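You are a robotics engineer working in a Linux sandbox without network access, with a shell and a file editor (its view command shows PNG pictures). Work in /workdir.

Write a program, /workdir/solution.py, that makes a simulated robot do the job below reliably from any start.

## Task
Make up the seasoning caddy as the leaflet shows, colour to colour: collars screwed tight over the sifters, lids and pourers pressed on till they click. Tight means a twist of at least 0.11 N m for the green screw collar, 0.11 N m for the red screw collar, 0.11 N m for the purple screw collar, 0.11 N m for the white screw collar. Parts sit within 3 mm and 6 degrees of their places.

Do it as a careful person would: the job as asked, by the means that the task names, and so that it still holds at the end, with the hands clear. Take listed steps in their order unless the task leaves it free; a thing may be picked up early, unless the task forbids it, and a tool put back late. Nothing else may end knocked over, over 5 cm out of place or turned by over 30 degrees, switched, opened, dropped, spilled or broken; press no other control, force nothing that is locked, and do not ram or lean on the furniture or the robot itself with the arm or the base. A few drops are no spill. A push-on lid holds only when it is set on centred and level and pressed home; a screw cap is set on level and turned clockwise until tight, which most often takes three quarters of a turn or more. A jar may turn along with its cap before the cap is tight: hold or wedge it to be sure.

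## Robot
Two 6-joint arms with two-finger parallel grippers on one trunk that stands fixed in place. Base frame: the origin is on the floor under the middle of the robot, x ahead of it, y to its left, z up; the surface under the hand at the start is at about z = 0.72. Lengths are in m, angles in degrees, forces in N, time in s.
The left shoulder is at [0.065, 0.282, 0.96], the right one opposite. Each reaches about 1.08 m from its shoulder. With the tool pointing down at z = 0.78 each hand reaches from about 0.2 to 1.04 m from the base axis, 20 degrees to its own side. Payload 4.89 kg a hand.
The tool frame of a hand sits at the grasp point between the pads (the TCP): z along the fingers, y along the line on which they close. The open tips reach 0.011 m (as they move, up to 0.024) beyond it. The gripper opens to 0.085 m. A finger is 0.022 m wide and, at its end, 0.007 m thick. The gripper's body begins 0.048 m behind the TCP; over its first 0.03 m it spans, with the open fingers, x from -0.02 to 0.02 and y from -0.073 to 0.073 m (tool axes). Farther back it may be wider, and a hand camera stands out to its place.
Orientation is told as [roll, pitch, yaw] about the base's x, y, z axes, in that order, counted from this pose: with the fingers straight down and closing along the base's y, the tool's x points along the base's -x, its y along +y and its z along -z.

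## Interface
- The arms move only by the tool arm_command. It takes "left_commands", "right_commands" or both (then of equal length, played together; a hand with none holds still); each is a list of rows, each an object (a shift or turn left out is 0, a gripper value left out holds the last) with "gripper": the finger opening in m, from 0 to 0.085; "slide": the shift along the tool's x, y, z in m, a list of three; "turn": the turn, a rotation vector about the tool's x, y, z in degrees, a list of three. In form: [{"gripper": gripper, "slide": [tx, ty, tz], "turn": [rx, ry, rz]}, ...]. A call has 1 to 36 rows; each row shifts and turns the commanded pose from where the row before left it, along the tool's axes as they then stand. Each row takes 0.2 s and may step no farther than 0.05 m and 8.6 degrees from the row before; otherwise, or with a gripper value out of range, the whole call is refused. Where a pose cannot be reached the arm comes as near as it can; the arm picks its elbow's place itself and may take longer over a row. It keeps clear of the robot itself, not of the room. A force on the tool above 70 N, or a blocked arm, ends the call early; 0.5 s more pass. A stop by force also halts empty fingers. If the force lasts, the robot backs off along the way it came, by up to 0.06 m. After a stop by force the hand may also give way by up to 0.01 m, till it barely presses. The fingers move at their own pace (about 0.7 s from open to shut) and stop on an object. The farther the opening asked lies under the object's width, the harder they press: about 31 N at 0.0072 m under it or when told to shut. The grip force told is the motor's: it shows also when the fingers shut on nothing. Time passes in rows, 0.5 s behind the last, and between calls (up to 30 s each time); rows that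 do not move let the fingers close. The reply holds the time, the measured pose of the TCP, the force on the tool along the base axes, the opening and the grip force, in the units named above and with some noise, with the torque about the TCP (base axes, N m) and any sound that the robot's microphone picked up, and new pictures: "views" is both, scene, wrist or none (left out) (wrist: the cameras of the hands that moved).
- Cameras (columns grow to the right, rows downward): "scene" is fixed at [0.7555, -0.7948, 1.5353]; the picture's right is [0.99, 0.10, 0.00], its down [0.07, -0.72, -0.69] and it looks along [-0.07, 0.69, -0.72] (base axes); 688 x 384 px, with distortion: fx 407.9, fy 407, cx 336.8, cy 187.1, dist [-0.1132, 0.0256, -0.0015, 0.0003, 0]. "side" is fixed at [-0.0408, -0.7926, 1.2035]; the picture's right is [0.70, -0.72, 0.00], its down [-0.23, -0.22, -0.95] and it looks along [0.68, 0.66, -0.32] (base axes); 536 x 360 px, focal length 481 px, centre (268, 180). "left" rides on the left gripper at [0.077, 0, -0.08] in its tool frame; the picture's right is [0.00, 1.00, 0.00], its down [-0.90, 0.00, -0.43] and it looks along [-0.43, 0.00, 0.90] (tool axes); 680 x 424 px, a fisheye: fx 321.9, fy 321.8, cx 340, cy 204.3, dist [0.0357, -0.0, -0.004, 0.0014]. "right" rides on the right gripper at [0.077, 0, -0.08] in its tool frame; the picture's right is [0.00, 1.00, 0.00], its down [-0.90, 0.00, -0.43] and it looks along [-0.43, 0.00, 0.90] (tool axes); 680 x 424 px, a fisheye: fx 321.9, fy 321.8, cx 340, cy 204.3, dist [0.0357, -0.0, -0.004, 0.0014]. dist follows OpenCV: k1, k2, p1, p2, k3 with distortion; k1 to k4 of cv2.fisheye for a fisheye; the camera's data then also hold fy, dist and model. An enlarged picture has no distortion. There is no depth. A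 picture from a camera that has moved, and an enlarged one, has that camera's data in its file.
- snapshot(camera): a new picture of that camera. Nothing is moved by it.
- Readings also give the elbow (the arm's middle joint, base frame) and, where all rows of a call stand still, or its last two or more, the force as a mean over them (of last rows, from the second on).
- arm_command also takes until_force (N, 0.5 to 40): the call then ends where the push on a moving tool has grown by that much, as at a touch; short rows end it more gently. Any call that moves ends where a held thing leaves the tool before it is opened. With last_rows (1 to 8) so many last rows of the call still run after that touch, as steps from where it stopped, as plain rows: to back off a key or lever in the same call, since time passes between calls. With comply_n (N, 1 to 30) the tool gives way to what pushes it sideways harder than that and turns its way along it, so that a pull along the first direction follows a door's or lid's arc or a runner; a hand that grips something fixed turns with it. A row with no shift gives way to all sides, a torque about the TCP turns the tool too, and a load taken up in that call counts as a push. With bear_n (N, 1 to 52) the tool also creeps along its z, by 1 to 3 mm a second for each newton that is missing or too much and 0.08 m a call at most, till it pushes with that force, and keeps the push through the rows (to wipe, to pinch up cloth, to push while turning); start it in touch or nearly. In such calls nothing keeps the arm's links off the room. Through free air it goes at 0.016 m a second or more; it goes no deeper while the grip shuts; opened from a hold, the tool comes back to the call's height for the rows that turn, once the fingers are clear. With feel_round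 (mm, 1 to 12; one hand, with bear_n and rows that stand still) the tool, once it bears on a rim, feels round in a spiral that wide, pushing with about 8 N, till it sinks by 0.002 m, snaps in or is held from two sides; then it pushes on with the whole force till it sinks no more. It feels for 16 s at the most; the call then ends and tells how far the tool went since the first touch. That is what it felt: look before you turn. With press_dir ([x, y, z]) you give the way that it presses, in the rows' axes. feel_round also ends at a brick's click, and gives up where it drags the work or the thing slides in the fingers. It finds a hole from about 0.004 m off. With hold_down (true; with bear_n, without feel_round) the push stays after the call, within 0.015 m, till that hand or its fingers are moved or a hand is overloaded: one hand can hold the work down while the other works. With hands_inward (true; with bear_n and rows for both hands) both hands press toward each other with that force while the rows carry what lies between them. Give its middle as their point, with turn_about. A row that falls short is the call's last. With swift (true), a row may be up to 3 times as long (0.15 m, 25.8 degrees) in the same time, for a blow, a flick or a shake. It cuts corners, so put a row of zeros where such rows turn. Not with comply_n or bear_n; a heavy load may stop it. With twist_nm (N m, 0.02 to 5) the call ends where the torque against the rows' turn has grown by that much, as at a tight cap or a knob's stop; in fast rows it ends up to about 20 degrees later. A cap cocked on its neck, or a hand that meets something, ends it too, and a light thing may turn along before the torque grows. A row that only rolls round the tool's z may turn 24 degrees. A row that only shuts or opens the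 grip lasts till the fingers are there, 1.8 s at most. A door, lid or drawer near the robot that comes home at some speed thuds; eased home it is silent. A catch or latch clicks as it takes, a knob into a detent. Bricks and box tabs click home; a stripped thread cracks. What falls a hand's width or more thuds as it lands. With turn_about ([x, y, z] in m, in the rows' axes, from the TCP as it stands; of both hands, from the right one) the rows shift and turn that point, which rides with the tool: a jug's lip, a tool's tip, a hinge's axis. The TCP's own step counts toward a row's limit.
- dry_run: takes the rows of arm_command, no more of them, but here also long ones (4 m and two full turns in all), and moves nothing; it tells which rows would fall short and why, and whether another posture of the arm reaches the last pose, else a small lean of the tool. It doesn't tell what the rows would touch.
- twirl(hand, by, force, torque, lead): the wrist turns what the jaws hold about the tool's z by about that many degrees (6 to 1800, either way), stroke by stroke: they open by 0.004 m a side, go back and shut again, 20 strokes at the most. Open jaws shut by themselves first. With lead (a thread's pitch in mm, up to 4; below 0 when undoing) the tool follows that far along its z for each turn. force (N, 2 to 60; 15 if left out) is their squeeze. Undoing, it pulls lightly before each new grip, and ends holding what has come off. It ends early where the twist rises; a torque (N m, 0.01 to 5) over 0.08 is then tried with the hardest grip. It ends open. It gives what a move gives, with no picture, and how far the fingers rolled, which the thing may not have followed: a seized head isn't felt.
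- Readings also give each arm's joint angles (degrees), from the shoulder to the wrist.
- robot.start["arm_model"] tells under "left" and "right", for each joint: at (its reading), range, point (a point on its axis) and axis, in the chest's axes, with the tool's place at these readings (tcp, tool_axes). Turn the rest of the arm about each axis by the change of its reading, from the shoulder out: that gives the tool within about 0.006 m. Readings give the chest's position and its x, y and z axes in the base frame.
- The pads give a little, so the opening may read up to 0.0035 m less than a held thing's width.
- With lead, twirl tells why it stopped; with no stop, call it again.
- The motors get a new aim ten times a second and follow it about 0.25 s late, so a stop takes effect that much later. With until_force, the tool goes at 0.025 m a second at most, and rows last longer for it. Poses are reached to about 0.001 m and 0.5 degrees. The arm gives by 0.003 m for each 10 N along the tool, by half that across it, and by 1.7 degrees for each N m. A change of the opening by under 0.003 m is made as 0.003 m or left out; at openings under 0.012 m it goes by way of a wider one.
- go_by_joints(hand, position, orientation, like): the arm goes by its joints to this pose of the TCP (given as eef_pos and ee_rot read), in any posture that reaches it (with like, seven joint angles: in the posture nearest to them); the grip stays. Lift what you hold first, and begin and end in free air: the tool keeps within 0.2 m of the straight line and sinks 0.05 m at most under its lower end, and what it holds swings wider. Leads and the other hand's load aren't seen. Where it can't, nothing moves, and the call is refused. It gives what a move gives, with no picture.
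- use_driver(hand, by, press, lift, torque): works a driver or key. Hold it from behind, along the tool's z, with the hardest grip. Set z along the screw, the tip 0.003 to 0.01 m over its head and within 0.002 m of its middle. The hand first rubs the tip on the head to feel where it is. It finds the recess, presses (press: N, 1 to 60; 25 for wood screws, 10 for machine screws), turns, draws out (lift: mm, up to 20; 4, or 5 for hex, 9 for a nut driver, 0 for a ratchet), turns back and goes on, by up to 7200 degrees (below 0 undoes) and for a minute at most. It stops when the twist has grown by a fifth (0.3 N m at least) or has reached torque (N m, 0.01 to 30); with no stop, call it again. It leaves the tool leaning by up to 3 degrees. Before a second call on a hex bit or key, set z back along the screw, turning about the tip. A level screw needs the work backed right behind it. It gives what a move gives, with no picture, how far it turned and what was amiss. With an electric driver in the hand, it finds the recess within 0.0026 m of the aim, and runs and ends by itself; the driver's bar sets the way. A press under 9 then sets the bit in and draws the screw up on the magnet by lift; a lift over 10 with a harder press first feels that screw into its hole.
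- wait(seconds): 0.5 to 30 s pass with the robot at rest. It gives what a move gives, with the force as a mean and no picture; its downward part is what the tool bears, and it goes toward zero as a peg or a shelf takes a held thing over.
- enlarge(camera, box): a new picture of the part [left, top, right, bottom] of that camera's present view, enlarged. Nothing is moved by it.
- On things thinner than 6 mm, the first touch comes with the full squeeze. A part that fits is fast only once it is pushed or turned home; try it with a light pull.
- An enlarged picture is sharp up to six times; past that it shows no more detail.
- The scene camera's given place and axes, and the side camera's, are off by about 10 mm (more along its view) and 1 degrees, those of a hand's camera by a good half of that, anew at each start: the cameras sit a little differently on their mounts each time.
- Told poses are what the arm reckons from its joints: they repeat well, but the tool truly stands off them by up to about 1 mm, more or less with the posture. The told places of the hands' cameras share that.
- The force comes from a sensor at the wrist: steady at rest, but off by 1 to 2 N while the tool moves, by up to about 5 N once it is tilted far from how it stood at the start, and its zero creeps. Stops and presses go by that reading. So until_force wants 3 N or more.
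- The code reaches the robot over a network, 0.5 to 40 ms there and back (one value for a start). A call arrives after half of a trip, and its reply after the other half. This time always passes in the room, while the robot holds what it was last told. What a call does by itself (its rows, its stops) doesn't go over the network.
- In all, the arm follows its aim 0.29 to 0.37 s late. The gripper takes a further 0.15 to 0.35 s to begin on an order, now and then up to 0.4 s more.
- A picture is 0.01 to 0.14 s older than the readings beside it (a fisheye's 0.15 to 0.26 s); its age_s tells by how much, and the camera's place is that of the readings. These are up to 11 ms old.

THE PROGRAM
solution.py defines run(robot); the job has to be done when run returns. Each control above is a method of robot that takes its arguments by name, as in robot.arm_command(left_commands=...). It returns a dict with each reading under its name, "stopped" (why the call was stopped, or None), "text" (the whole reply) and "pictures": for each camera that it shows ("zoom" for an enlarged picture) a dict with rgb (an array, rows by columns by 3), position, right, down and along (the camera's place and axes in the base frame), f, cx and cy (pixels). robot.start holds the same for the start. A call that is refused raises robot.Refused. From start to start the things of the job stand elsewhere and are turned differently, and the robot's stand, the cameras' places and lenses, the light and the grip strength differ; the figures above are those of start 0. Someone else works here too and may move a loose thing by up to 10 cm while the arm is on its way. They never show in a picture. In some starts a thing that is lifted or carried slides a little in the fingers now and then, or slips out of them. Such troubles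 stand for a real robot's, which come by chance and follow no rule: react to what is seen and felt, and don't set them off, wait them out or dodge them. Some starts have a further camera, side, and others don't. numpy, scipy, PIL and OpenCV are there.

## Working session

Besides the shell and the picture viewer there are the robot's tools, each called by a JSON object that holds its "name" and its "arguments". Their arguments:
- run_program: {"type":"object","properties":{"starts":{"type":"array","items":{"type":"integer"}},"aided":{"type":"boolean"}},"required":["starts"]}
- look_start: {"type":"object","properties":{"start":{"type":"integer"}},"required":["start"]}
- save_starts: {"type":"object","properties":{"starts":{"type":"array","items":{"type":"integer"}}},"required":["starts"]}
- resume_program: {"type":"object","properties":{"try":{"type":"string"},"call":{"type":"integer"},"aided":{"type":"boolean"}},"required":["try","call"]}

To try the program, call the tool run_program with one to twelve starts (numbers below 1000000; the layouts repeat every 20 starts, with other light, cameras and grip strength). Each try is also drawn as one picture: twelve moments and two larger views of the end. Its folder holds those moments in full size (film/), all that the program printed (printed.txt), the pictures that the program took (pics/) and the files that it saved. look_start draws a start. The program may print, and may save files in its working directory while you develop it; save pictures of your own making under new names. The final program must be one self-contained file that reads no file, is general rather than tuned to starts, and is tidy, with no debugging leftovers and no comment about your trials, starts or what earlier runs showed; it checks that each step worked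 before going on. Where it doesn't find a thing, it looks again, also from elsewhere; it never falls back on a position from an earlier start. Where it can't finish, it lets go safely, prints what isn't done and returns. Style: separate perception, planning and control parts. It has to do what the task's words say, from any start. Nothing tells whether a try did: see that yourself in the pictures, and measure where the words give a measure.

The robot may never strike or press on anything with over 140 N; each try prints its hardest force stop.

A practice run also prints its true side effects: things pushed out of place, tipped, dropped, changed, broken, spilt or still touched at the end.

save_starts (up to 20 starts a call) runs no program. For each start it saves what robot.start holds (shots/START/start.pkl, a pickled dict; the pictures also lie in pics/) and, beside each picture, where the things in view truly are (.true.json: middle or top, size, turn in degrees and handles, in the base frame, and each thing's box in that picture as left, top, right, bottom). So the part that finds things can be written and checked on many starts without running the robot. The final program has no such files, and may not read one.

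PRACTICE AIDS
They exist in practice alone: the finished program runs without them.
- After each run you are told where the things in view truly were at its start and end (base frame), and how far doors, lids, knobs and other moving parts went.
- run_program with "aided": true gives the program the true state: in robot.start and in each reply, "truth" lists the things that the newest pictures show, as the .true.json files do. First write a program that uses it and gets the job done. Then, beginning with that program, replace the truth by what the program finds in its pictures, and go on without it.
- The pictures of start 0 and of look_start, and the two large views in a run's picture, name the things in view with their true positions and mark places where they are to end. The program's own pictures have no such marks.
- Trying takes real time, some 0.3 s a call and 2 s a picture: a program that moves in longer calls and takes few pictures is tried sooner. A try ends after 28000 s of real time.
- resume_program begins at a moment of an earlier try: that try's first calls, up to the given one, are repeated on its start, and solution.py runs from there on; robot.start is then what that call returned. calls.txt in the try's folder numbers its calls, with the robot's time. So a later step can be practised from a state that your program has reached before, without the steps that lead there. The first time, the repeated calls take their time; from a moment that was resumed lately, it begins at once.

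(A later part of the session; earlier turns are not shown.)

{"name": "run_program", "arguments": {"starts": [100,101,102,103,104,105,106,107,108,109,110,111]}}

```text
start 100: the program ran to its end; ended at 1765 s after 1045 calls; force stops 0; side effects: none; picture: runs/036_start100/film.png
truly, at the start (base frame, m): oak caddy middle [0.615, -0.1, 0.739], turned -90.0 degrees; oregano jar middle [0.474, -0.22, 0.763], turned 74.0 degrees; steel sifter middle [0.673, 0.199, 0.725], turned -31.0 degrees; chilli jar middle [0.753, -0.336, 0.763], turned -19.0 degrees; steel sifter middle [0.442, -0.01, 0.725], turned -55.0 degrees; garlic jar middle [0.773, -0.208, 0.763], turned -98.0 degrees; steel sifter middle [0.853, 0.234, 0.725], turned 13.0 degrees; parmesan jar middle [0.769, -0.082, 0.763], turned -13.0 degrees; steel sifter middle [0.7, 0.275, 0.725], turned -127.0 degrees; oil cruet middle [0.651, -0.412, 0.783], turned 179.0 degrees; vinegar cruet middle [0.879, -0.443, 0.783], turned -153.0 degrees; green screw collar middle [0.686, 0.127, 0.731], turned 156.0 degrees; green shaker lid middle [0.481, 0.203, 0.725], turned -156.0 degrees; red screw collar middle [0.512, 0.094, 0.731], turned 78.0 degrees; red shaker lid middle [0.863, 0.153, 0.725], turned 10.0 degrees; purple screw collar middle [0.597, 0.083, 0.731], turned 55.0 degrees
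truly, at the end (base frame, m): oak caddy middle [0.615, -0.1, 0.739], turned -90.0 degrees; oregano jar middle [0.575, -0.017, 0.773], turned 90.0 degrees; steel sifter middle [0.575, -0.017, 0.813], turned -34.0 degrees; chilli jar middle [0.573, -0.181, 0.773], turned -1.0 degrees; steel sifter middle [0.656, -0.018, 0.813], turned -71.0 degrees; garlic jar middle [0.657, -0.018, 0.773], turned -91.0 degrees; steel sifter middle [0.572, -0.182, 0.813], turned -3.0 degrees; parmesan jar middle [0.656, -0.182, 0.773], turned -1.0 degrees; steel sifter middle [0.655, -0.182, 0.813], turned -157.0 degrees; oil cruet middle [0.574, -0.099, 0.793], turned 179.0 degrees; vinegar cruet middle [0.655, -0.1, 0.793], turned -90.0 degrees; green screw collar middle [0.575, -0.017, 0.817], turned 166.0 degrees; green shaker lid middle [0.575, -0.017, 0.828], turned -172.0 degrees; red screw collar middle [0.573, -0.181, 0.817], turned -2.0 degrees; red shaker lid middle [0.573, -0.181, 0.827], turned -110.0 degrees; purple screw collar middle [0.657, -0.018, 0.817], turned 145.0 degrees
Trying again: the sifter is not where it was.
Trying again: the red collar is not where it was.
The caddy is made up.

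start 101: the program ran to its end; ended at 1901 s after 1179 calls; force stops 0; side effects: none; picture: runs/036_start101/film.png
truly, at the start (base frame, m): oak caddy middle [0.665, -0.1, 0.739], turned -90.0 degrees; oregano jar middle [0.509, -0.171, 0.763], turned -132.0 degrees; steel sifter middle [0.729, 0.093, 0.725], turned -150.0 degrees; chilli jar middle [0.631, -0.427, 0.763], turned 154.0 degrees; steel sifter middle [0.791, 0.102, 0.725], turned -91.0 degrees; garlic jar middle [0.742, -0.393, 0.763], turned 24.0 degrees; steel sifter middle [0.4, 0.161, 0.725], turned 86.0 degrees; parmesan jar middle [0.487, -0.046, 0.763], turned 34.0 degrees; steel sifter middle [0.803, 0.039, 0.725], turned 78.0 degrees; oil cruet middle [0.438, -0.296, 0.783], turned -63.0 degrees; vinegar cruet middle [0.818, -0.302, 0.783], turned -52.0 degrees; green screw collar middle [0.737, 0.219, 0.731], turned 100.0 degrees; green shaker lid middle [0.639, 0.196, 0.725], turned -162.0 degrees; red screw collar middle [0.544, 0.112, 0.731], turned -89.0 degrees; red shaker lid middle [0.474, 0.042, 0.725], turned -47.0 degrees; purple screw collar middle [0.826, -0.158, 0.731], turned 92.0 degrees
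truly, at the end (base frame, m): oak caddy middle [0.665, -0.1, 0.739], turned -90.0 degrees; oregano jar middle [0.625, -0.018, 0.773], turned -180.0 degrees; steel sifter middle [0.624, -0.018, 0.813], turned 43.0 degrees; chilli jar middle [0.623, -0.181, 0.773], turned 179.0 degrees; steel sifter middle [0.706, -0.183, 0.813], turned -136.0 degrees; garlic jar middle [0.708, -0.018, 0.773], turned -1.0 degrees; steel sifter middle [0.622, -0.181, 0.813], turned 55.0 degrees; parmesan jar middle [0.706, -0.182, 0.773], turned 0.0 degrees; steel sifter middle [0.708, -0.019, 0.813], turned 46.0 degrees; oil cruet middle [0.624, -0.1, 0.793], turned -90.0 degrees; vinegar cruet middle [0.706, -0.101, 0.793], turned 0.0 degrees; green screw collar middle [0.625, -0.018, 0.817], turned 11.0 degrees; green shaker lid middle [0.625, -0.018, 0.827], turned -177.0 degrees; red screw collar middle [0.623, -0.181, 0.817], turned -171.0 degrees; red shaker lid middle [0.623, -0.181, 0.827], turned -62.0 degrees; purple screw collar middle [0.708, -0.018, 0.817], turned 28.0 degrees
Trying again: the right arm was stopped: stopped in row 9 (right hand): the held thing left the tool; the commanded pose is now the measured one.
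Trying again: the purple collar has shifted in the fingers.
Trying again: the purple collar has shifted in the fingers.
Trying again: the right arm was stopped: stopped in row 10 (right hand): the held thing left the tool; the commanded pose is now the measured one.
Trying again: the right arm was stopped: stopped in row 6 (right hand): the held thing left the tool; the commanded pose is now the measured one.
The caddy is made up.

start 102: the program ran to its end; ended at 1523 s after 930 calls; force stops 0; side effects: none; picture: runs/036_start102/film.png
truly, at the start (base frame, m): oak caddy middle [0.615, -0.2, 0.739], turned -90.0 degrees; oregano jar middle [0.452, -0.121, 0.763], turned 14.0 degrees; steel sifter middle [0.76, -0.218, 0.725], turned 86.0 degrees; chilli jar middle [0.443, -0.213, 0.763], turned -85.0 degrees; steel sifter middle [0.761, -0.088, 0.725], turned 91.0 degrees; garlic jar middle [0.627, -0.436, 0.763], turned 13.0 degrees; steel sifter middle [0.362, 0.083, 0.725], turned -121.0 degrees; parmesan jar middle [0.456, -0.457, 0.763], turned -126.0 degrees; steel sifter middle [0.621, -0.023, 0.725], turned 99.0 degrees; oil cruet middle [0.722, -0.517, 0.783], turned 164.0 degrees; vinegar cruet middle [0.75, -0.399, 0.783], turned -72.0 degrees; green screw collar middle [0.85, 0.087, 0.731], turned -2.0 degrees; green shaker lid middle [0.763, 0.066, 0.725], turned 138.0 degrees; red screw collar middle [0.449, 0.034, 0.731], turned -100.0 degrees; red shaker lid middle [0.687, 0.14, 0.725], turned 125.0 degrees; purple screw collar middle [0.715, -0.019, 0.731], turned 56.0 degrees
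truly, at the end (base frame, m): oak caddy middle [0.615, -0.2, 0.739], turned -90.0 degrees; oregano jar middle [0.575, -0.118, 0.773], turned -1.0 degrees; steel sifter middle [0.575, -0.118, 0.813], turned 153.0 degrees; chilli jar middle [0.574, -0.282, 0.773], turned 180.0 degrees; steel sifter middle [0.574, -0.282, 0.813], turned 62.0 degrees; garlic jar middle [0.657, -0.118, 0.773], turned -1.0 degrees; steel sifter middle [0.655, -0.282, 0.813], turned -166.0 degrees; parmesan jar middle [0.655, -0.282, 0.773], turned -90.0 degrees; steel sifter middle [0.656, -0.118, 0.813], turned -158.0 degrees; oil cruet middle [0.574, -0.199, 0.793], turned 179.0 degrees; vinegar cruet middle [0.656, -0.201, 0.793], turned 3.0 degrees; green screw collar middle [0.575, -0.118, 0.817], turned -83.0 degrees; green shaker lid middle [0.575, -0.118, 0.827], turned 137.0 degrees; red screw collar middle [0.574, -0.282, 0.817], turned -170.0 degrees; red shaker lid middle [0.574, -0.282, 0.827], turned 94.0 degrees; purple screw collar middle [0.657, -0.118, 0.817], turned -7.0 degrees
Trying again: the right arm was stopped: stopped in row 3 (right hand): the held thing left the tool; the commanded pose is now the measured one.
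The caddy is made up.

start 103: the program ran to its end; ended at 1660 s after 969 calls; force stops 0; side effects: none; picture: runs/036_start103/film.png
truly, at the start (base frame, m): oak caddy middle [0.615, -0.1, 0.739], turned -90.0 degrees; oregano jar middle [0.391, -0.239, 0.763], turned -134.0 degrees; steel sifter middle [0.454, -0.115, 0.725], turned -76.0 degrees; chilli jar middle [0.658, -0.285, 0.763], turned 29.0 degrees; steel sifter middle [0.333, 0.099, 0.725], turned 69.0 degrees; garlic jar middle [0.519, -0.28, 0.763], turned -143.0 degrees; steel sifter middle [0.722, 0.18, 0.725], turned 97.0 degrees; parmesan jar middle [0.551, -0.431, 0.763], turned 78.0 degrees; steel sifter middle [0.81, 0.179, 0.725], turned 96.0 degrees; oil cruet middle [0.688, -0.431, 0.783], turned 134.0 degrees; vinegar cruet middle [0.738, -0.32, 0.783], turned -71.0 degrees; green screw collar middle [0.402, 0.211, 0.731], turned 35.0 degrees; green shaker lid middle [0.584, 0.16, 0.725], turned -155.0 degrees; red screw collar middle [0.502, 0.261, 0.731], turned 90.0 degrees; red shaker lid middle [0.744, 0.102, 0.725], turned 29.0 degrees; purple screw collar middle [0.775, 0.026, 0.731], turned 162.0 degrees
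truly, at the end (base frame, m): oak caddy middle [0.614, -0.1, 0.739], turned -92.0 degrees; oregano jar middle [0.575, -0.018, 0.773], turned -180.0 degrees; steel sifter middle [0.576, -0.018, 0.813], turned -78.0 degrees; chilli jar middle [0.57, -0.181, 0.773], turned -91.0 degrees; steel sifter middle [0.653, -0.183, 0.813], turned 25.0 degrees; garlic jar middle [0.657, -0.019, 0.773], turned -91.0 degrees; steel sifter middle [0.656, -0.019, 0.813], turned 81.0 degrees; parmesan jar middle [0.653, -0.183, 0.773], turned 89.0 degrees; steel sifter middle [0.57, -0.181, 0.813], turned 46.0 degrees; oil cruet middle [0.573, -0.1, 0.793], turned 178.0 degrees; vinegar cruet middle [0.655, -0.102, 0.793], turned -2.0 degrees; green screw collar middle [0.575, -0.018, 0.817], turned 7.0 degrees; green shaker lid middle [0.575, -0.018, 0.828], turned -158.0 degrees; red screw collar middle [0.57, -0.181, 0.817], turned -4.0 degrees; red shaker lid middle [0.57, -0.181, 0.827], turned 27.0 degrees; purple screw collar middle [0.657, -0.019, 0.817], turned 82.0 degrees
Trying again: the purple jar is not where it was.
The caddy is made up.

start 104: the program ran to its end; ended at 1680 s after 989 calls; force stops 0; side effects: none; picture: runs/036_start104/film.png
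truly, at the start (base frame, m): oak caddy middle [0.516, -0.091, 0.739], turned -88.0 degrees; oregano jar middle [0.367, -0.385, 0.763], turned 124.0 degrees; steel sifter middle [0.244, 0.109, 0.725], turned 8.0 degrees; chilli jar middle [0.749, -0.368, 0.763], turned 72.0 degrees; steel sifter middle [0.566, 0.1, 0.725], turned 82.0 degrees; garlic jar middle [0.301, -0.279, 0.763], turned 86.0 degrees; steel sifter middle [0.352, 0.046, 0.725], turned 124.0 degrees; parmesan jar middle [0.504, -0.362, 0.763], turned -58.0 degrees; steel sifter middle [0.447, 0.1, 0.725], turned -10.0 degrees; oil cruet middle [0.601, -0.391, 0.783], turned -107.0 degrees; vinegar cruet middle [0.321, -0.158, 0.783], turned -138.0 degrees; green screw collar middle [0.349, 0.165, 0.731], turned -159.0 degrees; green shaker lid middle [0.636, 0.158, 0.725], turned 0.0 degrees; red screw collar middle [0.444, 0.195, 0.731], turned 82.0 degrees; red shaker lid middle [0.605, 0.233, 0.725], turned -44.0 degrees; purple screw collar middle [0.835, 0.186, 0.731], turned 48.0 degrees
truly, at the end (base frame, m): oak caddy middle [0.514, -0.089, 0.739], turned -92.0 degrees; oregano jar middle [0.476, -0.006, 0.773], turned 86.0 degrees; steel sifter middle [0.553, -0.173, 0.813], turned -37.0 degrees; chilli jar middle [0.47, -0.171, 0.773], turned 86.0 degrees; steel sifter middle [0.47, -0.171, 0.813], turned 64.0 degrees; garlic jar middle [0.557, -0.009, 0.773], turned 179.0 degrees; steel sifter middle [0.557, -0.009, 0.813], turned 108.0 degrees; parmesan jar middle [0.553, -0.172, 0.773], turned -90.0 degrees; steel sifter middle [0.475, -0.006, 0.813], turned -29.0 degrees; oil cruet middle [0.473, -0.088, 0.793], turned -92.0 degrees; vinegar cruet middle [0.555, -0.092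, 0.793], turned -92.0 degrees; green screw collar middle [0.476, -0.006, 0.817], turned -178.0 degrees; green shaker lid middle [0.476, -0.006, 0.828], turned -1.0 degrees; red screw collar middle [0.47, -0.171, 0.817], turned -5.0 degrees; red shaker lid middle [0.47, -0.171, 0.827], turned -61.0 degrees; purple screw collar middle [0.557, -0.009, 0.817], turned 30.0 degrees
Trying again: the red jar is not where it was.
The caddy is made up.

start 105: the program ran to its end; ended at 1747 s after 1030 calls; force stops 0; side effects: none; picture: runs/036_start105/film.png
truly, at the start (base frame, m): oak caddy middle [0.679, -0.126, 0.739], turned -85.0 degrees; oregano jar middle [0.483, -0.177, 0.763], turned 13.0 degrees; steel sifter middle [0.746, 0.102, 0.725], turned 55.0 degrees; chilli jar middle [0.513, -0.331, 0.763], turned -80.0 degrees; steel sifter middle [0.612, 0.254, 0.725], turned -139.0 degrees; garlic jar middle [0.825, -0.166, 0.763], turned -102.0 degrees; steel sifter middle [0.929, 0.207, 0.725], turned -110.0 degrees; parmesan jar middle [0.527, -0.09, 0.763], turned 60.0 degrees; steel sifter middle [0.86, 0.216, 0.725], turned 108.0 degrees; oil cruet middle [0.632, -0.347, 0.783], turned 51.0 degrees; vinegar cruet middle [0.81, -0.351, 0.783], turned -156.0 degrees; green screw collar middle [0.779, 0.236, 0.731], turned -51.0 degrees; green shaker lid middle [0.676, 0.293, 0.725], turned 90.0 degrees; red screw collar middle [0.515, 0.133, 0.731], turned -69.0 degrees; red shaker lid middle [0.678, 0.082, 0.725], turned -76.0 degrees; purple screw collar middle [0.822, 0.028, 0.731], turned 2.0 degrees
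truly, at the end (base frame, m): oak caddy middle [0.679, -0.126, 0.739], turned -85.0 degrees; oregano jar middle [0.632, -0.047, 0.773], turned 4.0 degrees; steel sifter middle [0.727, -0.203, 0.813], turned 45.0 degrees; chilli jar middle [0.645, -0.211, 0.773], turned -87.0 degrees; steel sifter middle [0.713, -0.041, 0.813], turned -150.0 degrees; garlic jar middle [0.714, -0.041, 0.773], turned -85.0 degrees; steel sifter middle [0.632, -0.047, 0.813], turned -59.0 degrees; parmesan jar middle [0.727, -0.203, 0.773], turned 4.0 degrees; steel sifter middle [0.644, -0.211, 0.813], turned 51.0 degrees; oil cruet middle [0.638, -0.129, 0.793], turned 4.0 degrees; vinegar cruet middle [0.721, -0.124, 0.793], turned -86.0 degrees; green screw collar middle [0.632, -0.047, 0.817], turned -76.0 degrees; green shaker lid middle [0.632, -0.047, 0.828], turned 65.0 degrees; red screw collar middle [0.645, -0.211, 0.817], turned -161.0 degrees; red shaker lid middle [0.645, -0.211, 0.827], turned -102.0 degrees; purple screw collar middle [0.714, -0.041, 0.817], turned -24.0 degrees
Trying again: the right arm was stopped: stopped in row 5 (right hand): the held thing left the tool; the commanded pose is now the measured one.
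Trying again: the brown pourer is not where it was.
The caddy is made up.

start 106: the program ran to its end; ended at 1660 s after 938 calls; force stops 0; side effects: none; picture: runs/036_start106/film.png
truly, at the start (base frame, m): oak caddy middle [0.612, -0.044, 0.739], turned -89.0 degrees; oregano jar middle [0.43, -0.236, 0.763], turned -88.0 degrees; steel sifter middle [0.682, 0.212, 0.725], turned -87.0 degrees; chilli jar middle [0.756, -0.172, 0.763], turned 98.0 degrees; steel sifter middle [0.934, 0.295, 0.725], turned -36.0 degrees; garlic jar middle [0.635, -0.269, 0.763], turned -25.0 degrees; steel sifter middle [0.616, 0.219, 0.725], turned 100.0 degrees; parmesan jar middle [0.441, -0.106, 0.763], turned -5.0 degrees; steel sifter middle [0.712, 0.273, 0.725], turned -70.0 degrees; oil cruet middle [0.506, -0.364, 0.783], turned -57.0 degrees; vinegar cruet middle [0.763, -0.365, 0.783], turned 173.0 degrees; green screw collar middle [0.383, 0.16, 0.731], turned 72.0 degrees; green shaker lid middle [0.494, 0.167, 0.725], turned 84.0 degrees; red screw collar middle [0.615, 0.138, 0.731], turned 103.0 degrees; red shaker lid middle [0.53, 0.264, 0.725], turned 145.0 degrees; purple screw collar middle [0.758, -0.051, 0.731], turned 33.0 degrees
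truly, at the end (base frame, m): oak caddy middle [0.611, -0.044, 0.739], turned -89.0 degrees; oregano jar middle [0.57, 0.039, 0.773], turned -90.0 degrees; steel sifter middle [0.652, 0.038, 0.813], turned -102.0 degrees; chilli jar middle [0.571, -0.126, 0.773], turned 90.0 degrees; steel sifter middle [0.569, 0.039, 0.813], turned -66.0 degrees; garlic jar middle [0.652, 0.039, 0.773], turned -1.0 degrees; steel sifter middle [0.653, -0.126, 0.813], turned 86.0 degrees; parmesan jar middle [0.653, -0.126, 0.773], turned 0.0 degrees; steel sifter middle [0.571, -0.126, 0.813], turned -117.0 degrees; oil cruet middle [0.571, -0.044, 0.793], turned -90.0 degrees; vinegar cruet middle [0.653, -0.043, 0.793], turned -89.0 degrees; green screw collar middle [0.57, 0.039, 0.817], turned -10.0 degrees; green shaker lid middle [0.57, 0.039, 0.827], turned 70.0 degrees; red screw collar middle [0.571, -0.126, 0.817], turned 126.0 degrees; red shaker lid middle [0.571, -0.126, 0.827], turned 115.0 degrees; purple screw collar middle [0.652, 0.039, 0.817], turned 45.0 degrees
The caddy is made up.

start 107: the program ran to its end; ended at 1659 s after 973 calls; force stops 0; side effects: none; picture: runs/036_start107/film.png
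truly, at the start (base frame, m): oak caddy middle [0.442, -0.204, 0.739], turned -21.0 degrees; oregano jar middle [0.657, -0.329, 0.763], turned 87.0 degrees; steel sifter middle [0.793, 0.093, 0.725], turned -178.0 degrees; chilli jar middle [0.454, -0.539, 0.763], turned 13.0 degrees; steel sifter middle [0.849, 0.118, 0.725], turned -178.0 degrees; garlic jar middle [0.395, -0.417, 0.763], turned 146.0 degrees; steel sifter middle [0.564, 0.047, 0.725], turned 52.0 degrees; parmesan jar middle [0.523, -0.449, 0.763], turned -102.0 degrees; steel sifter middle [0.656, 0.083, 0.725], turned -99.0 degrees; oil cruet middle [0.754, -0.505, 0.783], turned -22.0 degrees; vinegar cruet middle [0.711, -0.41, 0.783], turned -102.0 degrees; green screw collar middle [0.681, -0.084, 0.731], turned 161.0 degrees; green shaker lid middle [0.462, -0.008, 0.725], turned -18.0 degrees; red screw collar middle [0.506, 0.118, 0.731], turned -79.0 degrees; red shaker lid middle [0.397, 0.068, 0.725], turned 15.0 degrees; purple screw collar middle [0.378, -0.031, 0.731], turned 96.0 degrees
truly, at the end (base frame, m): oak caddy middle [0.44, -0.204, 0.739], turned -25.0 degrees; oregano jar middle [0.348, -0.208, 0.773], turned 157.0 degrees; steel sifter middle [0.498, -0.275, 0.813], turned 172.0 degrees; chilli jar middle [0.498, -0.275, 0.773], turned -25.0 degrees; steel sifter middle [0.348, -0.208, 0.813], turned 141.0 degrees; garlic jar middle [0.383, -0.133, 0.773], turned -115.0 degrees; steel sifter middle [0.532, -0.201, 0.813], turned 30.0 degrees; parmesan jar middle [0.532, -0.201, 0.773], turned -23.0 degrees; steel sifter middle [0.384, -0.132, 0.813], turned -109.0 degrees; oil cruet middle [0.423, -0.243, 0.793], turned 65.0 degrees; vinegar cruet middle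 [0.457, -0.167, 0.793], turned -114.0 degrees; green screw collar middle [0.348, -0.208, 0.817], turned 120.0 degrees; green shaker lid middle [0.348, -0.208, 0.827], turned -28.0 degrees; red screw collar middle [0.498, -0.275, 0.817], turned -178.0 degrees; red shaker lid middle [0.498, -0.275, 0.827], turned -25.0 degrees; purple screw collar middle [0.383, -0.133, 0.817], turned 20.0 degrees
Trying again: the right arm was stopped: stopped in row 6 (right hand): the held thing left the tool; the commanded pose is now the measured one.
The caddy is made up.

start 108: the program ran to its end; ended at 1618 s after 960 calls; force stops 0; side effects: none; picture: runs/036_start108/film.png
truly, at the start (base frame, m): oak caddy middle [0.565, -0.05, 0.739], turned -90.0 degrees; oregano jar middle [0.397, -0.042, 0.763], turned -158.0 degrees; steel sifter middle [0.277, 0.071, 0.725], turned 159.0 degrees; chilli jar middle [0.718, -0.329, 0.763], turned -144.0 degrees; steel sifter middle [0.795, 0.232, 0.725], turned -105.0 degrees; garlic jar middle [0.384, -0.136, 0.763], turned -31.0 degrees; steel sifter middle [0.692, 0.283, 0.725], turned -148.0 degrees; parmesan jar middle [0.483, -0.301, 0.763], turned -98.0 degrees; steel sifter middle [0.576, 0.211, 0.725], turned 5.0 degrees; oil cruet middle [0.656, -0.247, 0.783], turned 34.0 degrees; vinegar cruet middle [0.561, -0.329, 0.783], turned 41.0 degrees; green screw collar middle [0.343, 0.296, 0.731], turned 54.0 degrees; green shaker lid middle [0.717, 0.067, 0.725], turned -53.0 degrees; red screw collar middle [0.594, 0.283, 0.731], turned -164.0 degrees; red shaker lid middle [0.404, 0.066, 0.725], turned 26.0 degrees; purple screw collar middle [0.727, 0.136, 0.731], turned 90.0 degrees
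truly, at the end (base frame, m): oak caddy middle [0.565, -0.05, 0.739], turned -93.0 degrees; oregano jar middle [0.527, 0.034, 0.773], turned 177.0 degrees; steel sifter middle [0.527, 0.034, 0.813], turned 141.0 degrees; chilli jar middle [0.52, -0.131, 0.773], turned 179.0 degrees; steel sifter middle [0.519, -0.13, 0.813], turned -138.0 degrees; garlic jar middle [0.609, 0.031, 0.773], turned -91.0 degrees; steel sifter middle [0.609, 0.03, 0.813], turned -179.0 degrees; parmesan jar middle [0.603, -0.134, 0.773], turned 178.0 degrees; steel sifter middle [0.604, -0.134, 0.813], turned -10.0 degrees; oil cruet middle [0.524, -0.048, 0.793], turned -2.0 degrees; vinegar cruet middle [0.606, -0.052, 0.793], turned 87.0 degrees; green screw collar middle [0.527, 0.034, 0.817], turned -48.0 degrees; green shaker lid middle [0.527, 0.034, 0.827], turned -56.0 degrees; red screw collar middle [0.52, -0.131, 0.817], turned 94.0 degrees; red shaker lid middle [0.52, -0.131, 0.827], turned -6.0 degrees; purple screw collar middle [0.609, 0.031, 0.817], turned 113.0 degrees
Trying again: the white jar is not where it was.
The caddy is made up.

start 109: the program ran to its end; ended at 1670 s after 978 calls; force stops 0; side effects: none; picture: runs/036_start109/film.png
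truly, at the start (base frame, m): oak caddy middle [0.526, -0.056, 0.739], turned -87.0 degrees; oregano jar middle [0.316, -0.047, 0.763], turned -4.0 degrees; steel sifter middle [0.558, 0.219, 0.725], turned -120.0 degrees; chilli jar middle [0.334, -0.37, 0.763], turned 70.0 degrees; steel sifter middle [0.778, 0.281, 0.725], turned -120.0 degrees; garlic jar middle [0.482, -0.322, 0.763], turned 173.0 degrees; steel sifter middle [0.481, 0.306, 0.725], turned -77.0 degrees; parmesan jar middle [0.538, -0.248, 0.763], turned -2.0 degrees; steel sifter middle [0.693, 0.247, 0.725], turned -170.0 degrees; oil cruet middle [0.556, -0.367, 0.783], turned 99.0 degrees; vinegar cruet middle [0.618, -0.264, 0.783], turned -123.0 degrees; green screw collar middle [0.437, 0.222, 0.731], turned 113.0 degrees; green shaker lid middle [0.33, 0.179, 0.725], turned 102.0 degrees; red screw collar middle [0.521, 0.141, 0.731], turned -135.0 degrees; red shaker lid middle [0.639, 0.152, 0.725], turned 158.0 degrees; purple screw collar middle [0.676, -0.007, 0.731], turned -156.0 degrees
truly, at the end (base frame, m): oak caddy middle [0.526, -0.056, 0.739], turned -88.0 degrees; oregano jar middle [0.481, 0.024, 0.773], turned -89.0 degrees; steel sifter middle [0.57, -0.136, 0.813], turned -136.0 degrees; chilli jar middle [0.488, -0.14, 0.773], turned -178.0 degrees; steel sifter middle [0.564, 0.028, 0.813], turned -119.0 degrees; garlic jar middle [0.564, 0.028, 0.773], turned -178.0 degrees; steel sifter middle [0.487, -0.14, 0.813], turned -106.0 degrees; parmesan jar middle [0.57, -0.136, 0.773], turned 1.0 degrees; steel sifter middle [0.481, 0.024, 0.813], turned -168.0 degrees; oil cruet middle [0.484, -0.057, 0.793], turned 92.0 degrees; vinegar cruet middle [0.567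, -0.056, 0.793], turned -88.0 degrees; green screw collar middle [0.481, 0.024, 0.817], turned 100.0 degrees; green shaker lid middle [0.481, 0.024, 0.828], turned 89.0 degrees; red screw collar middle [0.488, -0.14, 0.817], turned 149.0 degrees; red shaker lid middle [0.488, -0.14, 0.827], turned 139.0 degrees; purple screw collar middle [0.564, 0.028, 0.817], turned 158.0 degrees
The caddy is made up.

start 110: the program ran to its end; ended at 1908 s after 1102 calls; force stops 0; side effects: none; picture: runs/036_start110/film.png
truly, at the start (base frame, m): oak caddy middle [0.515, -0.1, 0.739], turned -90.0 degrees; oregano jar middle [0.448, -0.381, 0.763], turned -43.0 degrees; steel sifter middle [0.596, 0.233, 0.725], turned 94.0 degrees; chilli jar middle [0.48, -0.294, 0.763], turned -11.0 degrees; steel sifter middle [0.246, 0.164, 0.725], turned 158.0 degrees; garlic jar middle [0.652, -0.333, 0.763], turned 110.0 degrees; steel sifter middle [0.335, 0.151, 0.725], turned -65.0 degrees; parmesan jar middle [0.266, -0.222, 0.763], turned 1.0 degrees; steel sifter middle [0.666, 0.198, 0.725], turned 179.0 degrees; oil cruet middle [0.636, -0.416, 0.783], turned 167.0 degrees; vinegar cruet middle [0.668, -0.048, 0.783], turned -127.0 degrees; green screw collar middle [0.681, 0.121, 0.731], turned 85.0 degrees; green shaker lid middle [0.575, 0.126, 0.725], turned 117.0 degrees; red screw collar middle [0.47, 0.253, 0.731], turned 0.0 degrees; red shaker lid middle [0.37, -0.048, 0.725], turned -48.0 degrees; purple screw collar middle [0.752, 0.218, 0.731], turned 16.0 degrees
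truly, at the end (base frame, m): oak caddy middle [0.493, -0.066, 0.739], turned -91.0 degrees; oregano jar middle [0.454, 0.017, 0.773], turned -93.0 degrees; steel sifter middle [0.451, -0.147, 0.813], turned 78.0 degrees; chilli jar middle [0.45, -0.147, 0.773], turned -91.0 degrees; steel sifter middle [0.533, -0.148, 0.813], turned 112.0 degrees; garlic jar middle [0.535, 0.016, 0.773], turned -1.0 degrees; steel sifter middle [0.535, 0.016, 0.813], turned -81.0 degrees; parmesan jar middle [0.532, -0.148, 0.773], turned 0.0 degrees; steel sifter middle [0.454, 0.017, 0.813], turned 175.0 degrees; oil cruet middle [0.452, -0.064, 0.793], turned 179.0 degrees; vinegar cruet middle [0.534, -0.068, 0.793], turned -91.0 degrees; green screw collar middle [0.454, 0.017, 0.817], turned 97.0 degrees; green shaker lid middle [0.454, 0.017, 0.828], turned 130.0 degrees; red screw collar middle [0.45, -0.147, 0.817], turned -95.0 degrees; red shaker lid middle [0.45, -0.147, 0.827], turned -19.0 degrees; purple screw collar middle [0.535, 0.016, 0.817], turned -34.0 degrees
The caddy is made up.

start 111: the program ran to its end; ended at 1637 s after 1053 calls; force stops 0; side effects: none; picture: runs/036_start111/film.png
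truly, at the start (base frame, m): oak caddy middle [0.518, -0.105, 0.739], turned -92.0 degrees; oregano jar middle [0.53, -0.29, 0.763], turned -87.0 degrees; steel sifter middle [0.287, 0.051, 0.725], turned -108.0 degrees; chilli jar middle [0.491, -0.384, 0.763], turned -55.0 degrees; steel sifter middle [0.354, -0.057, 0.725], turned -140.0 degrees; garlic jar middle [0.288, -0.277, 0.763], turned 130.0 degrees; steel sifter middle [0.344, 0.255, 0.725], turned -81.0 degrees; parmesan jar middle [0.376, -0.365, 0.763], turned 152.0 degrees; steel sifter middle [0.744, 0.172, 0.725], turned -54.0 degrees; oil cruet middle [0.598, -0.393, 0.783], turned 143.0 degrees; vinegar cruet middle [0.662, -0.264, 0.783], turned -49.0 degrees; green screw collar middle [0.631, 0.196, 0.731], turned 65.0 degrees; green shaker lid middle [0.529, 0.147, 0.725], turned -113.0 degrees; red screw collar middle [0.425, 0.221, 0.731], turned -51.0 degrees; red shaker lid middle [0.666, -0.126, 0.725], turned -119.0 degrees; purple screw collar middle [0.532, 0.247, 0.731], turned -80.0 degrees
truly, at the end (base frame, m): oak caddy middle [0.518, -0.105, 0.739], turned -92.0 degrees; oregano jar middle [0.48, -0.021, 0.773], turned -92.0 degrees; steel sifter middle [0.516, -0.159, 0.763], turned -62.0 degrees; chilli jar middle [0.474, -0.185, 0.773], turned -92.0 degrees; steel sifter middle [0.562, -0.025, 0.813], turned -143.0 degrees; garlic jar middle [0.562, -0.025, 0.773], turned 88.0 degrees; steel sifter middle [0.556, -0.189, 0.813], turned -113.0 degrees; parmesan jar middle [0.555, -0.188, 0.773], turned 178.0 degrees; steel sifter middle [0.474, -0.185, 0.813], turned 170.0 degrees; oil cruet middle [0.598, -0.393, 0.783], turned 143.0 degrees; vinegar cruet middle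 [0.662, -0.264, 0.783], turned -49.0 degrees; green screw collar middle [0.631, 0.196, 0.731], turned 65.0 degrees; green shaker lid middle [0.529, 0.147, 0.725], turned -113.0 degrees; red screw collar middle [0.425, 0.221, 0.731], turned -51.0 degrees; red shaker lid middle [0.666, -0.126, 0.725], turned -119.0 degrees; purple screw collar middle [0.532, 0.247, 0.731], turned -80.0 degrees
Trying again: the right arm was stopped: stopped in row 7 (right hand): the held thing left the tool; the commanded pose is now the measured one.
Trying again: the sifter is not where it was.
Trying again: the sifter is not where it was.
Trying again: the sifter is not where it was.
Trying again: the sifter is not where it was.
Trying again: the sifter is not where it was.
Trying again: the sifter is not where it was.
Trying again: the sifter is not where it was.
Trying again: the sifter is not where it was.
Trying again: the sifter is not where it was.
Giving up: every attempt at the green place's sifter has failed.
Not done: sifter (green), collar (white), collar (purple), collar (red), collar (green), lid (white), lid (purple), lid (red), lid (green), cruet (brown), cruet (yellow), pourer (brown), pourer (yellow).
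```

```bash
cd /workdir; cp solution.py old/solution_g.py; ls runs/036_start100/film runs/036_start100/pics | head -30; ls runs/036_start100/pics | tail -3
```

```text
runs/036_start100/film:
00_0s.png
01_39s.png
02_108s.png
03_161s.png
04_225s.png
05_350s.png
06_488s.png
07_833s.png
08_1039s.png
09_1234s.png
10_1517s.png
11_1765s.png

runs/036_start100/pics:
000_left.json
000_left.png
000_right.json
000_right.png
000_scene.json
000_scene.png
000_side.json
000_side.png
006_zoom.json
006_zoom.png
008_zoom.json
008_zoom.png
011_zoom.json
011_zoom.png
013_zoom.json
996_zoom.png
997_zoom.json
997_zoom.png
```

View /workdir/runs/036_start110/film.png

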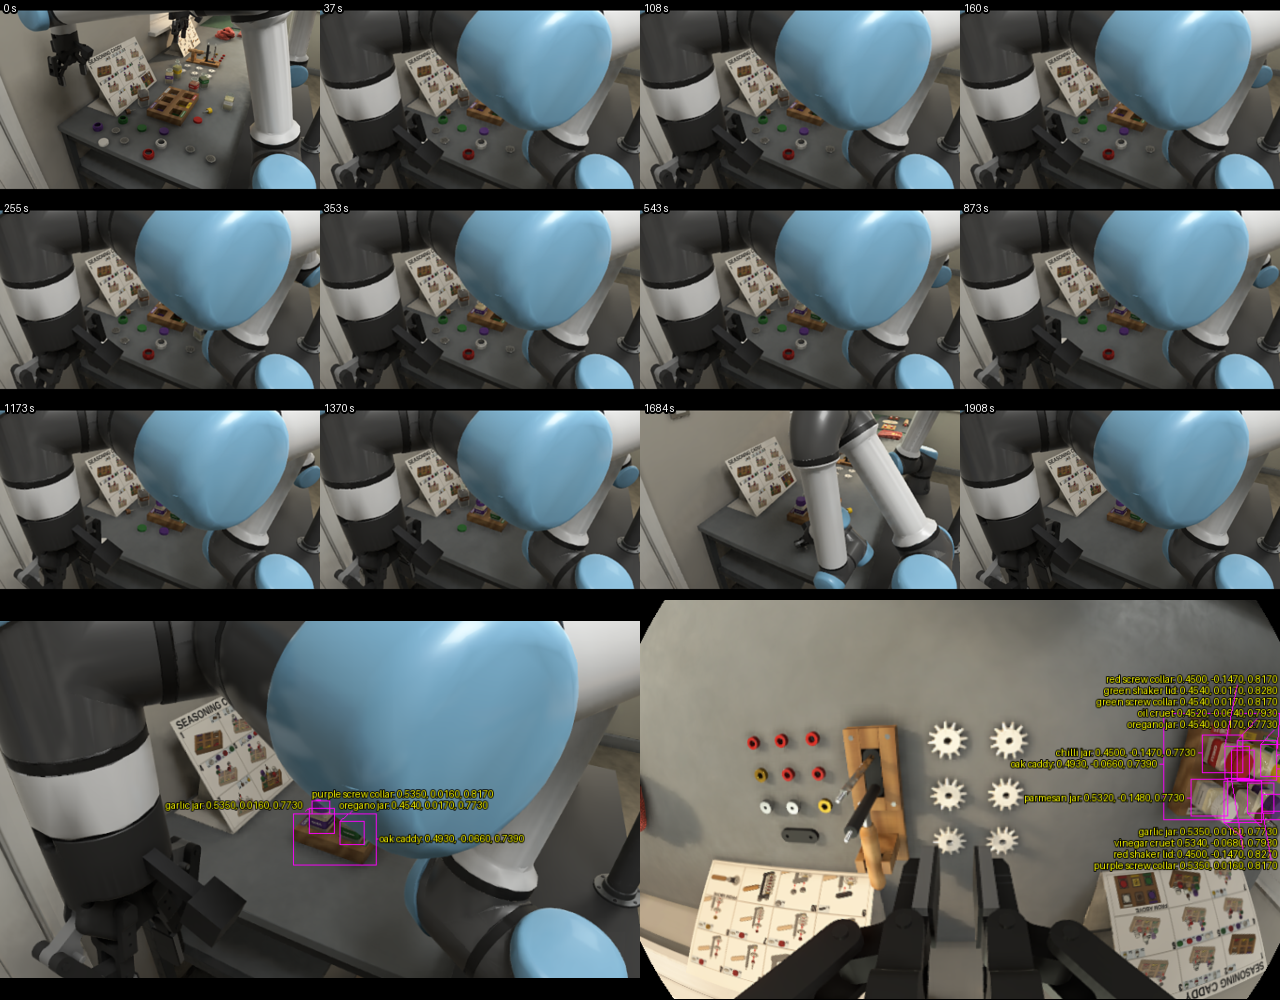

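View /workdir/runs/036_start111/film.png

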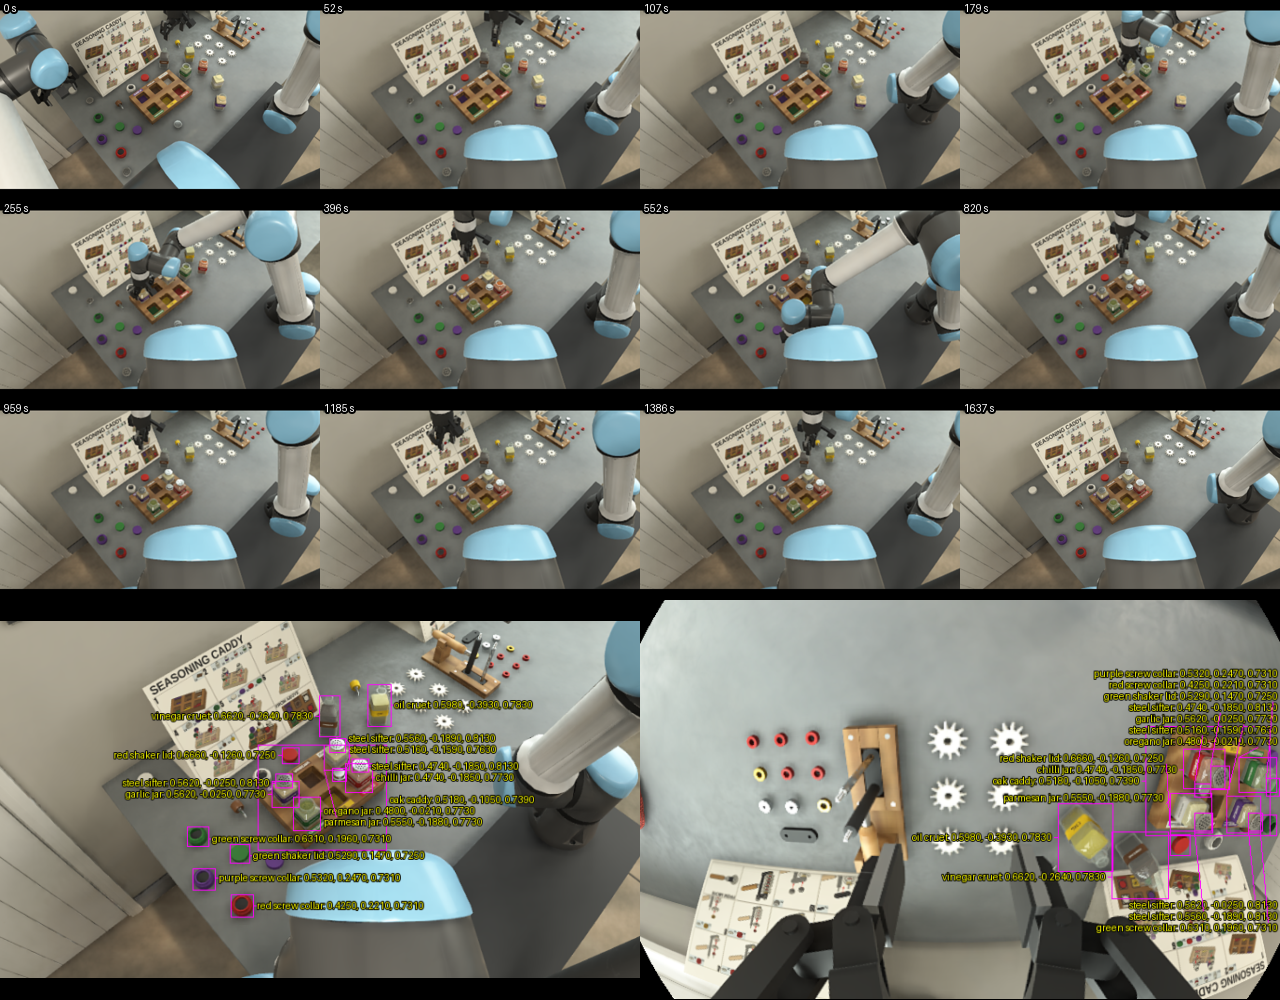

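```bash
cd /workdir; cat > dev/ends.py <<'EOF'
import cv2,glob,sys,numpy as np,re
run=sys.argv[1]; skip=sys.argv[2:]
rows=[]
for d in sorted(glob.glob(f'runs/{run}_start*'),key=lambda s:int(s.split('start')[1])):
    if d.split('start')[1] in skip: continue
    z=sorted(glob.glob(d+'/pics/*_zoom.png'),key=lambda s:int(re.findall(r'(\d+)_zoom',s)[0]))
    ims=[cv2.resize(cv2.imread(z[i]),(300,300),interpolation=cv2.INTER_AREA) for i in (-5,-1)]
    cv2.putText(ims[0],d.split('start')[1],(5,22),0,0.8,(0,255,255),2); rows.append(np.hstack(ims))
while len(rows)%3: rows.append(rows[0]*0)
cv2.imwrite('v/a.png',np.vstack([np.hstack(rows[i:i+3]) for i in range(0,len(rows),3)]))
EOF
python3 dev/ends.py 036 111; cat dev/e12.py
```

```text
# props small parts against things or lays them on the caddy, then has them found and picked up
import random
def true_near(cell, p):
    r = cell.worker.robot.snapshot(camera='scene')
    for t in r.get('truth', []):
        if level_gap(t['centre'], p) < 0.06: tr('  TRUE', t['name'], mm(t['centre']), t['yaw'], t['tilt'])
def prop(cell, mode, rng):
    arm, scene = cell.worker, cell.scene; part = arm.held
    for _ in range(60):
        if mode == 'top':
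            spot = scene.caddy.to_world((rng.choice((-0.041, 0.041)) + rng.uniform(-.004, .004), rng.uniform(-0.01, 0.01), 0))
            rests = [part.resting(spot[:2], turn('z', a)) for a in np.radians(np.arange(0, 360, 30))]
            tools = [r.pose.shifted(UP * (CADDY_HEIGHT + 0.003)) @ part.pose.inverse() for r in rests]
        else:
            tilt = np.radians(rng.uniform(50, 55) if mode == 'wall' else rng.uniform(35, 55))
            if mode == 'wall':
                side = rng.randrange(4); h = scene.caddy.yaw + side * np.pi / 2
                base = scene.caddy.p + turn('z', h) @ (CADDY_HALF[side % 2], rng.uniform(-0.06, 0.06), 0)
            else:
                base = rng.choice([t for t in scene.loose if t.kind in ('collar', 'lid')]).middle; h = rng.uniform(0, 2 * np.pi)
            for d in np.arange(0.005, 0.07, 0.001):
                R = turn('z', h) @ turn('y', tilt); rest = part.resting((base + d * turn('z', h)[:, 0])[:2], R)
                if scene.clearance(rest.outline()) > 0.0005: break
            tools = [rest.pose.shifted(UP * 0.001) @ Pose(np.zeros(3), turn('z', a)) @ part.pose.inverse() for a in (0,)]
            tools = [t.shifted(UP * max(0, TABLE + 0.002 - t.to_world(open_hand(part))[:, 2].min())) for t in tools]
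        tool = cell.choose(arm, tools, open_hand(part))
        if tool: break
    else:
        tr('NO PLACE'); put_down(cell, arm); return None
    cell.travel(arm, tool.shifted(UP * 0.04)); arm.feel_toward(tool, 4); part = arm.release(); arm.rise_over(part)
    return part
def survey_again(*a): pass
NEAR = []
_likeliest = Scene.likeliest
def _near(self, kind, colour):
    keep = self.loose
    if NEAR: self.loose = [t for t in keep if all(level_gap(t.middle, o) > 0.02 for o in NEAR)]
    try: return _likeliest(self, kind, colour)
    finally: self.loose = keep
Scene.likeliest = _near
_step('look_in_odd_places')
_odd = look_in_odd_places
def look_in_odd_places(cell, kind, p):
    n = len(LOG); _odd(cell, kind, p)
    tr('  odd', n, [f"{t} t{np.degrees(np.arccos(np.clip(t.pose.R[2,2],-1,1))):.0f} h{np.degrees(t.heading):.0f} {mm(t.middle)} {t.score:.2f}" for t in cell.scene.loose if t.kind == kind and level_gap(t.middle, p) < 0.2])
def attempts(cell, kind, colour):
    setback = None
    for _ in range(6):
        try:
            if setback: recover(cell, setback, kind, colour)
            if cell.worker.held is None: pick_up(cell, kind, colour)
            return True
        except Setback as t: setback = t; print(' ', t)
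        except Stuck as t: print(' ', t); return False
def run(robot):
    try:
        cell = Cell(robot); first_survey(cell); rng = random.Random(int(cell.scene.caddy.p[0] * 1e5))
        for colour in ('white', 'green'):
            try: work_on(cell, 'jar', colour)
            except Setback as t: recover(cell, t, 'jar', colour); empty_hand(cell, cell.worker)
        modes = ['part', 'part', 'wall', 'part', 'top']; kinds = ['sifter', 'sifter', 'lid', 'lid', 'collar']; rng.shuffle(kinds)
        for mode, kind, colour in zip(modes, kinds, ('white', 'purple', 'red', 'green', rng.choice(SHAKER_COLOURS))):
            NEAR.clear(); cell.scene.lost = []
            if not attempts(cell, kind, colour): continue
            try: part = prop(cell, mode, rng)
            except Setback as t: print('prop failed', t); recover(cell, t, kind, colour); empty_hand(cell, cell.worker); continue
            if not part: continue
            tr('TRIAL', mode, part, mm(part.middle)); NEAR[:] = [t.middle for t in cell.scene.loose if t.kind == kind]
            cell.scene.write_off(part); look_round(cell, part); true_near(cell, part.middle)
            flat = cell.scene.likeliest(kind, colour) is not None
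            ok = attempts(cell, kind, colour); print(mode, part, 'plain' if flat else 'odd', 'OK' if ok else 'FAILED'); dump()
            if ok:
                try: put_down(cell, cell.worker)
                except Setback as t: print('put_down', t); recover(cell, t, kind, colour); empty_hand(cell, cell.worker)
    except Exception: traceback.print_exc()
    dump()
```

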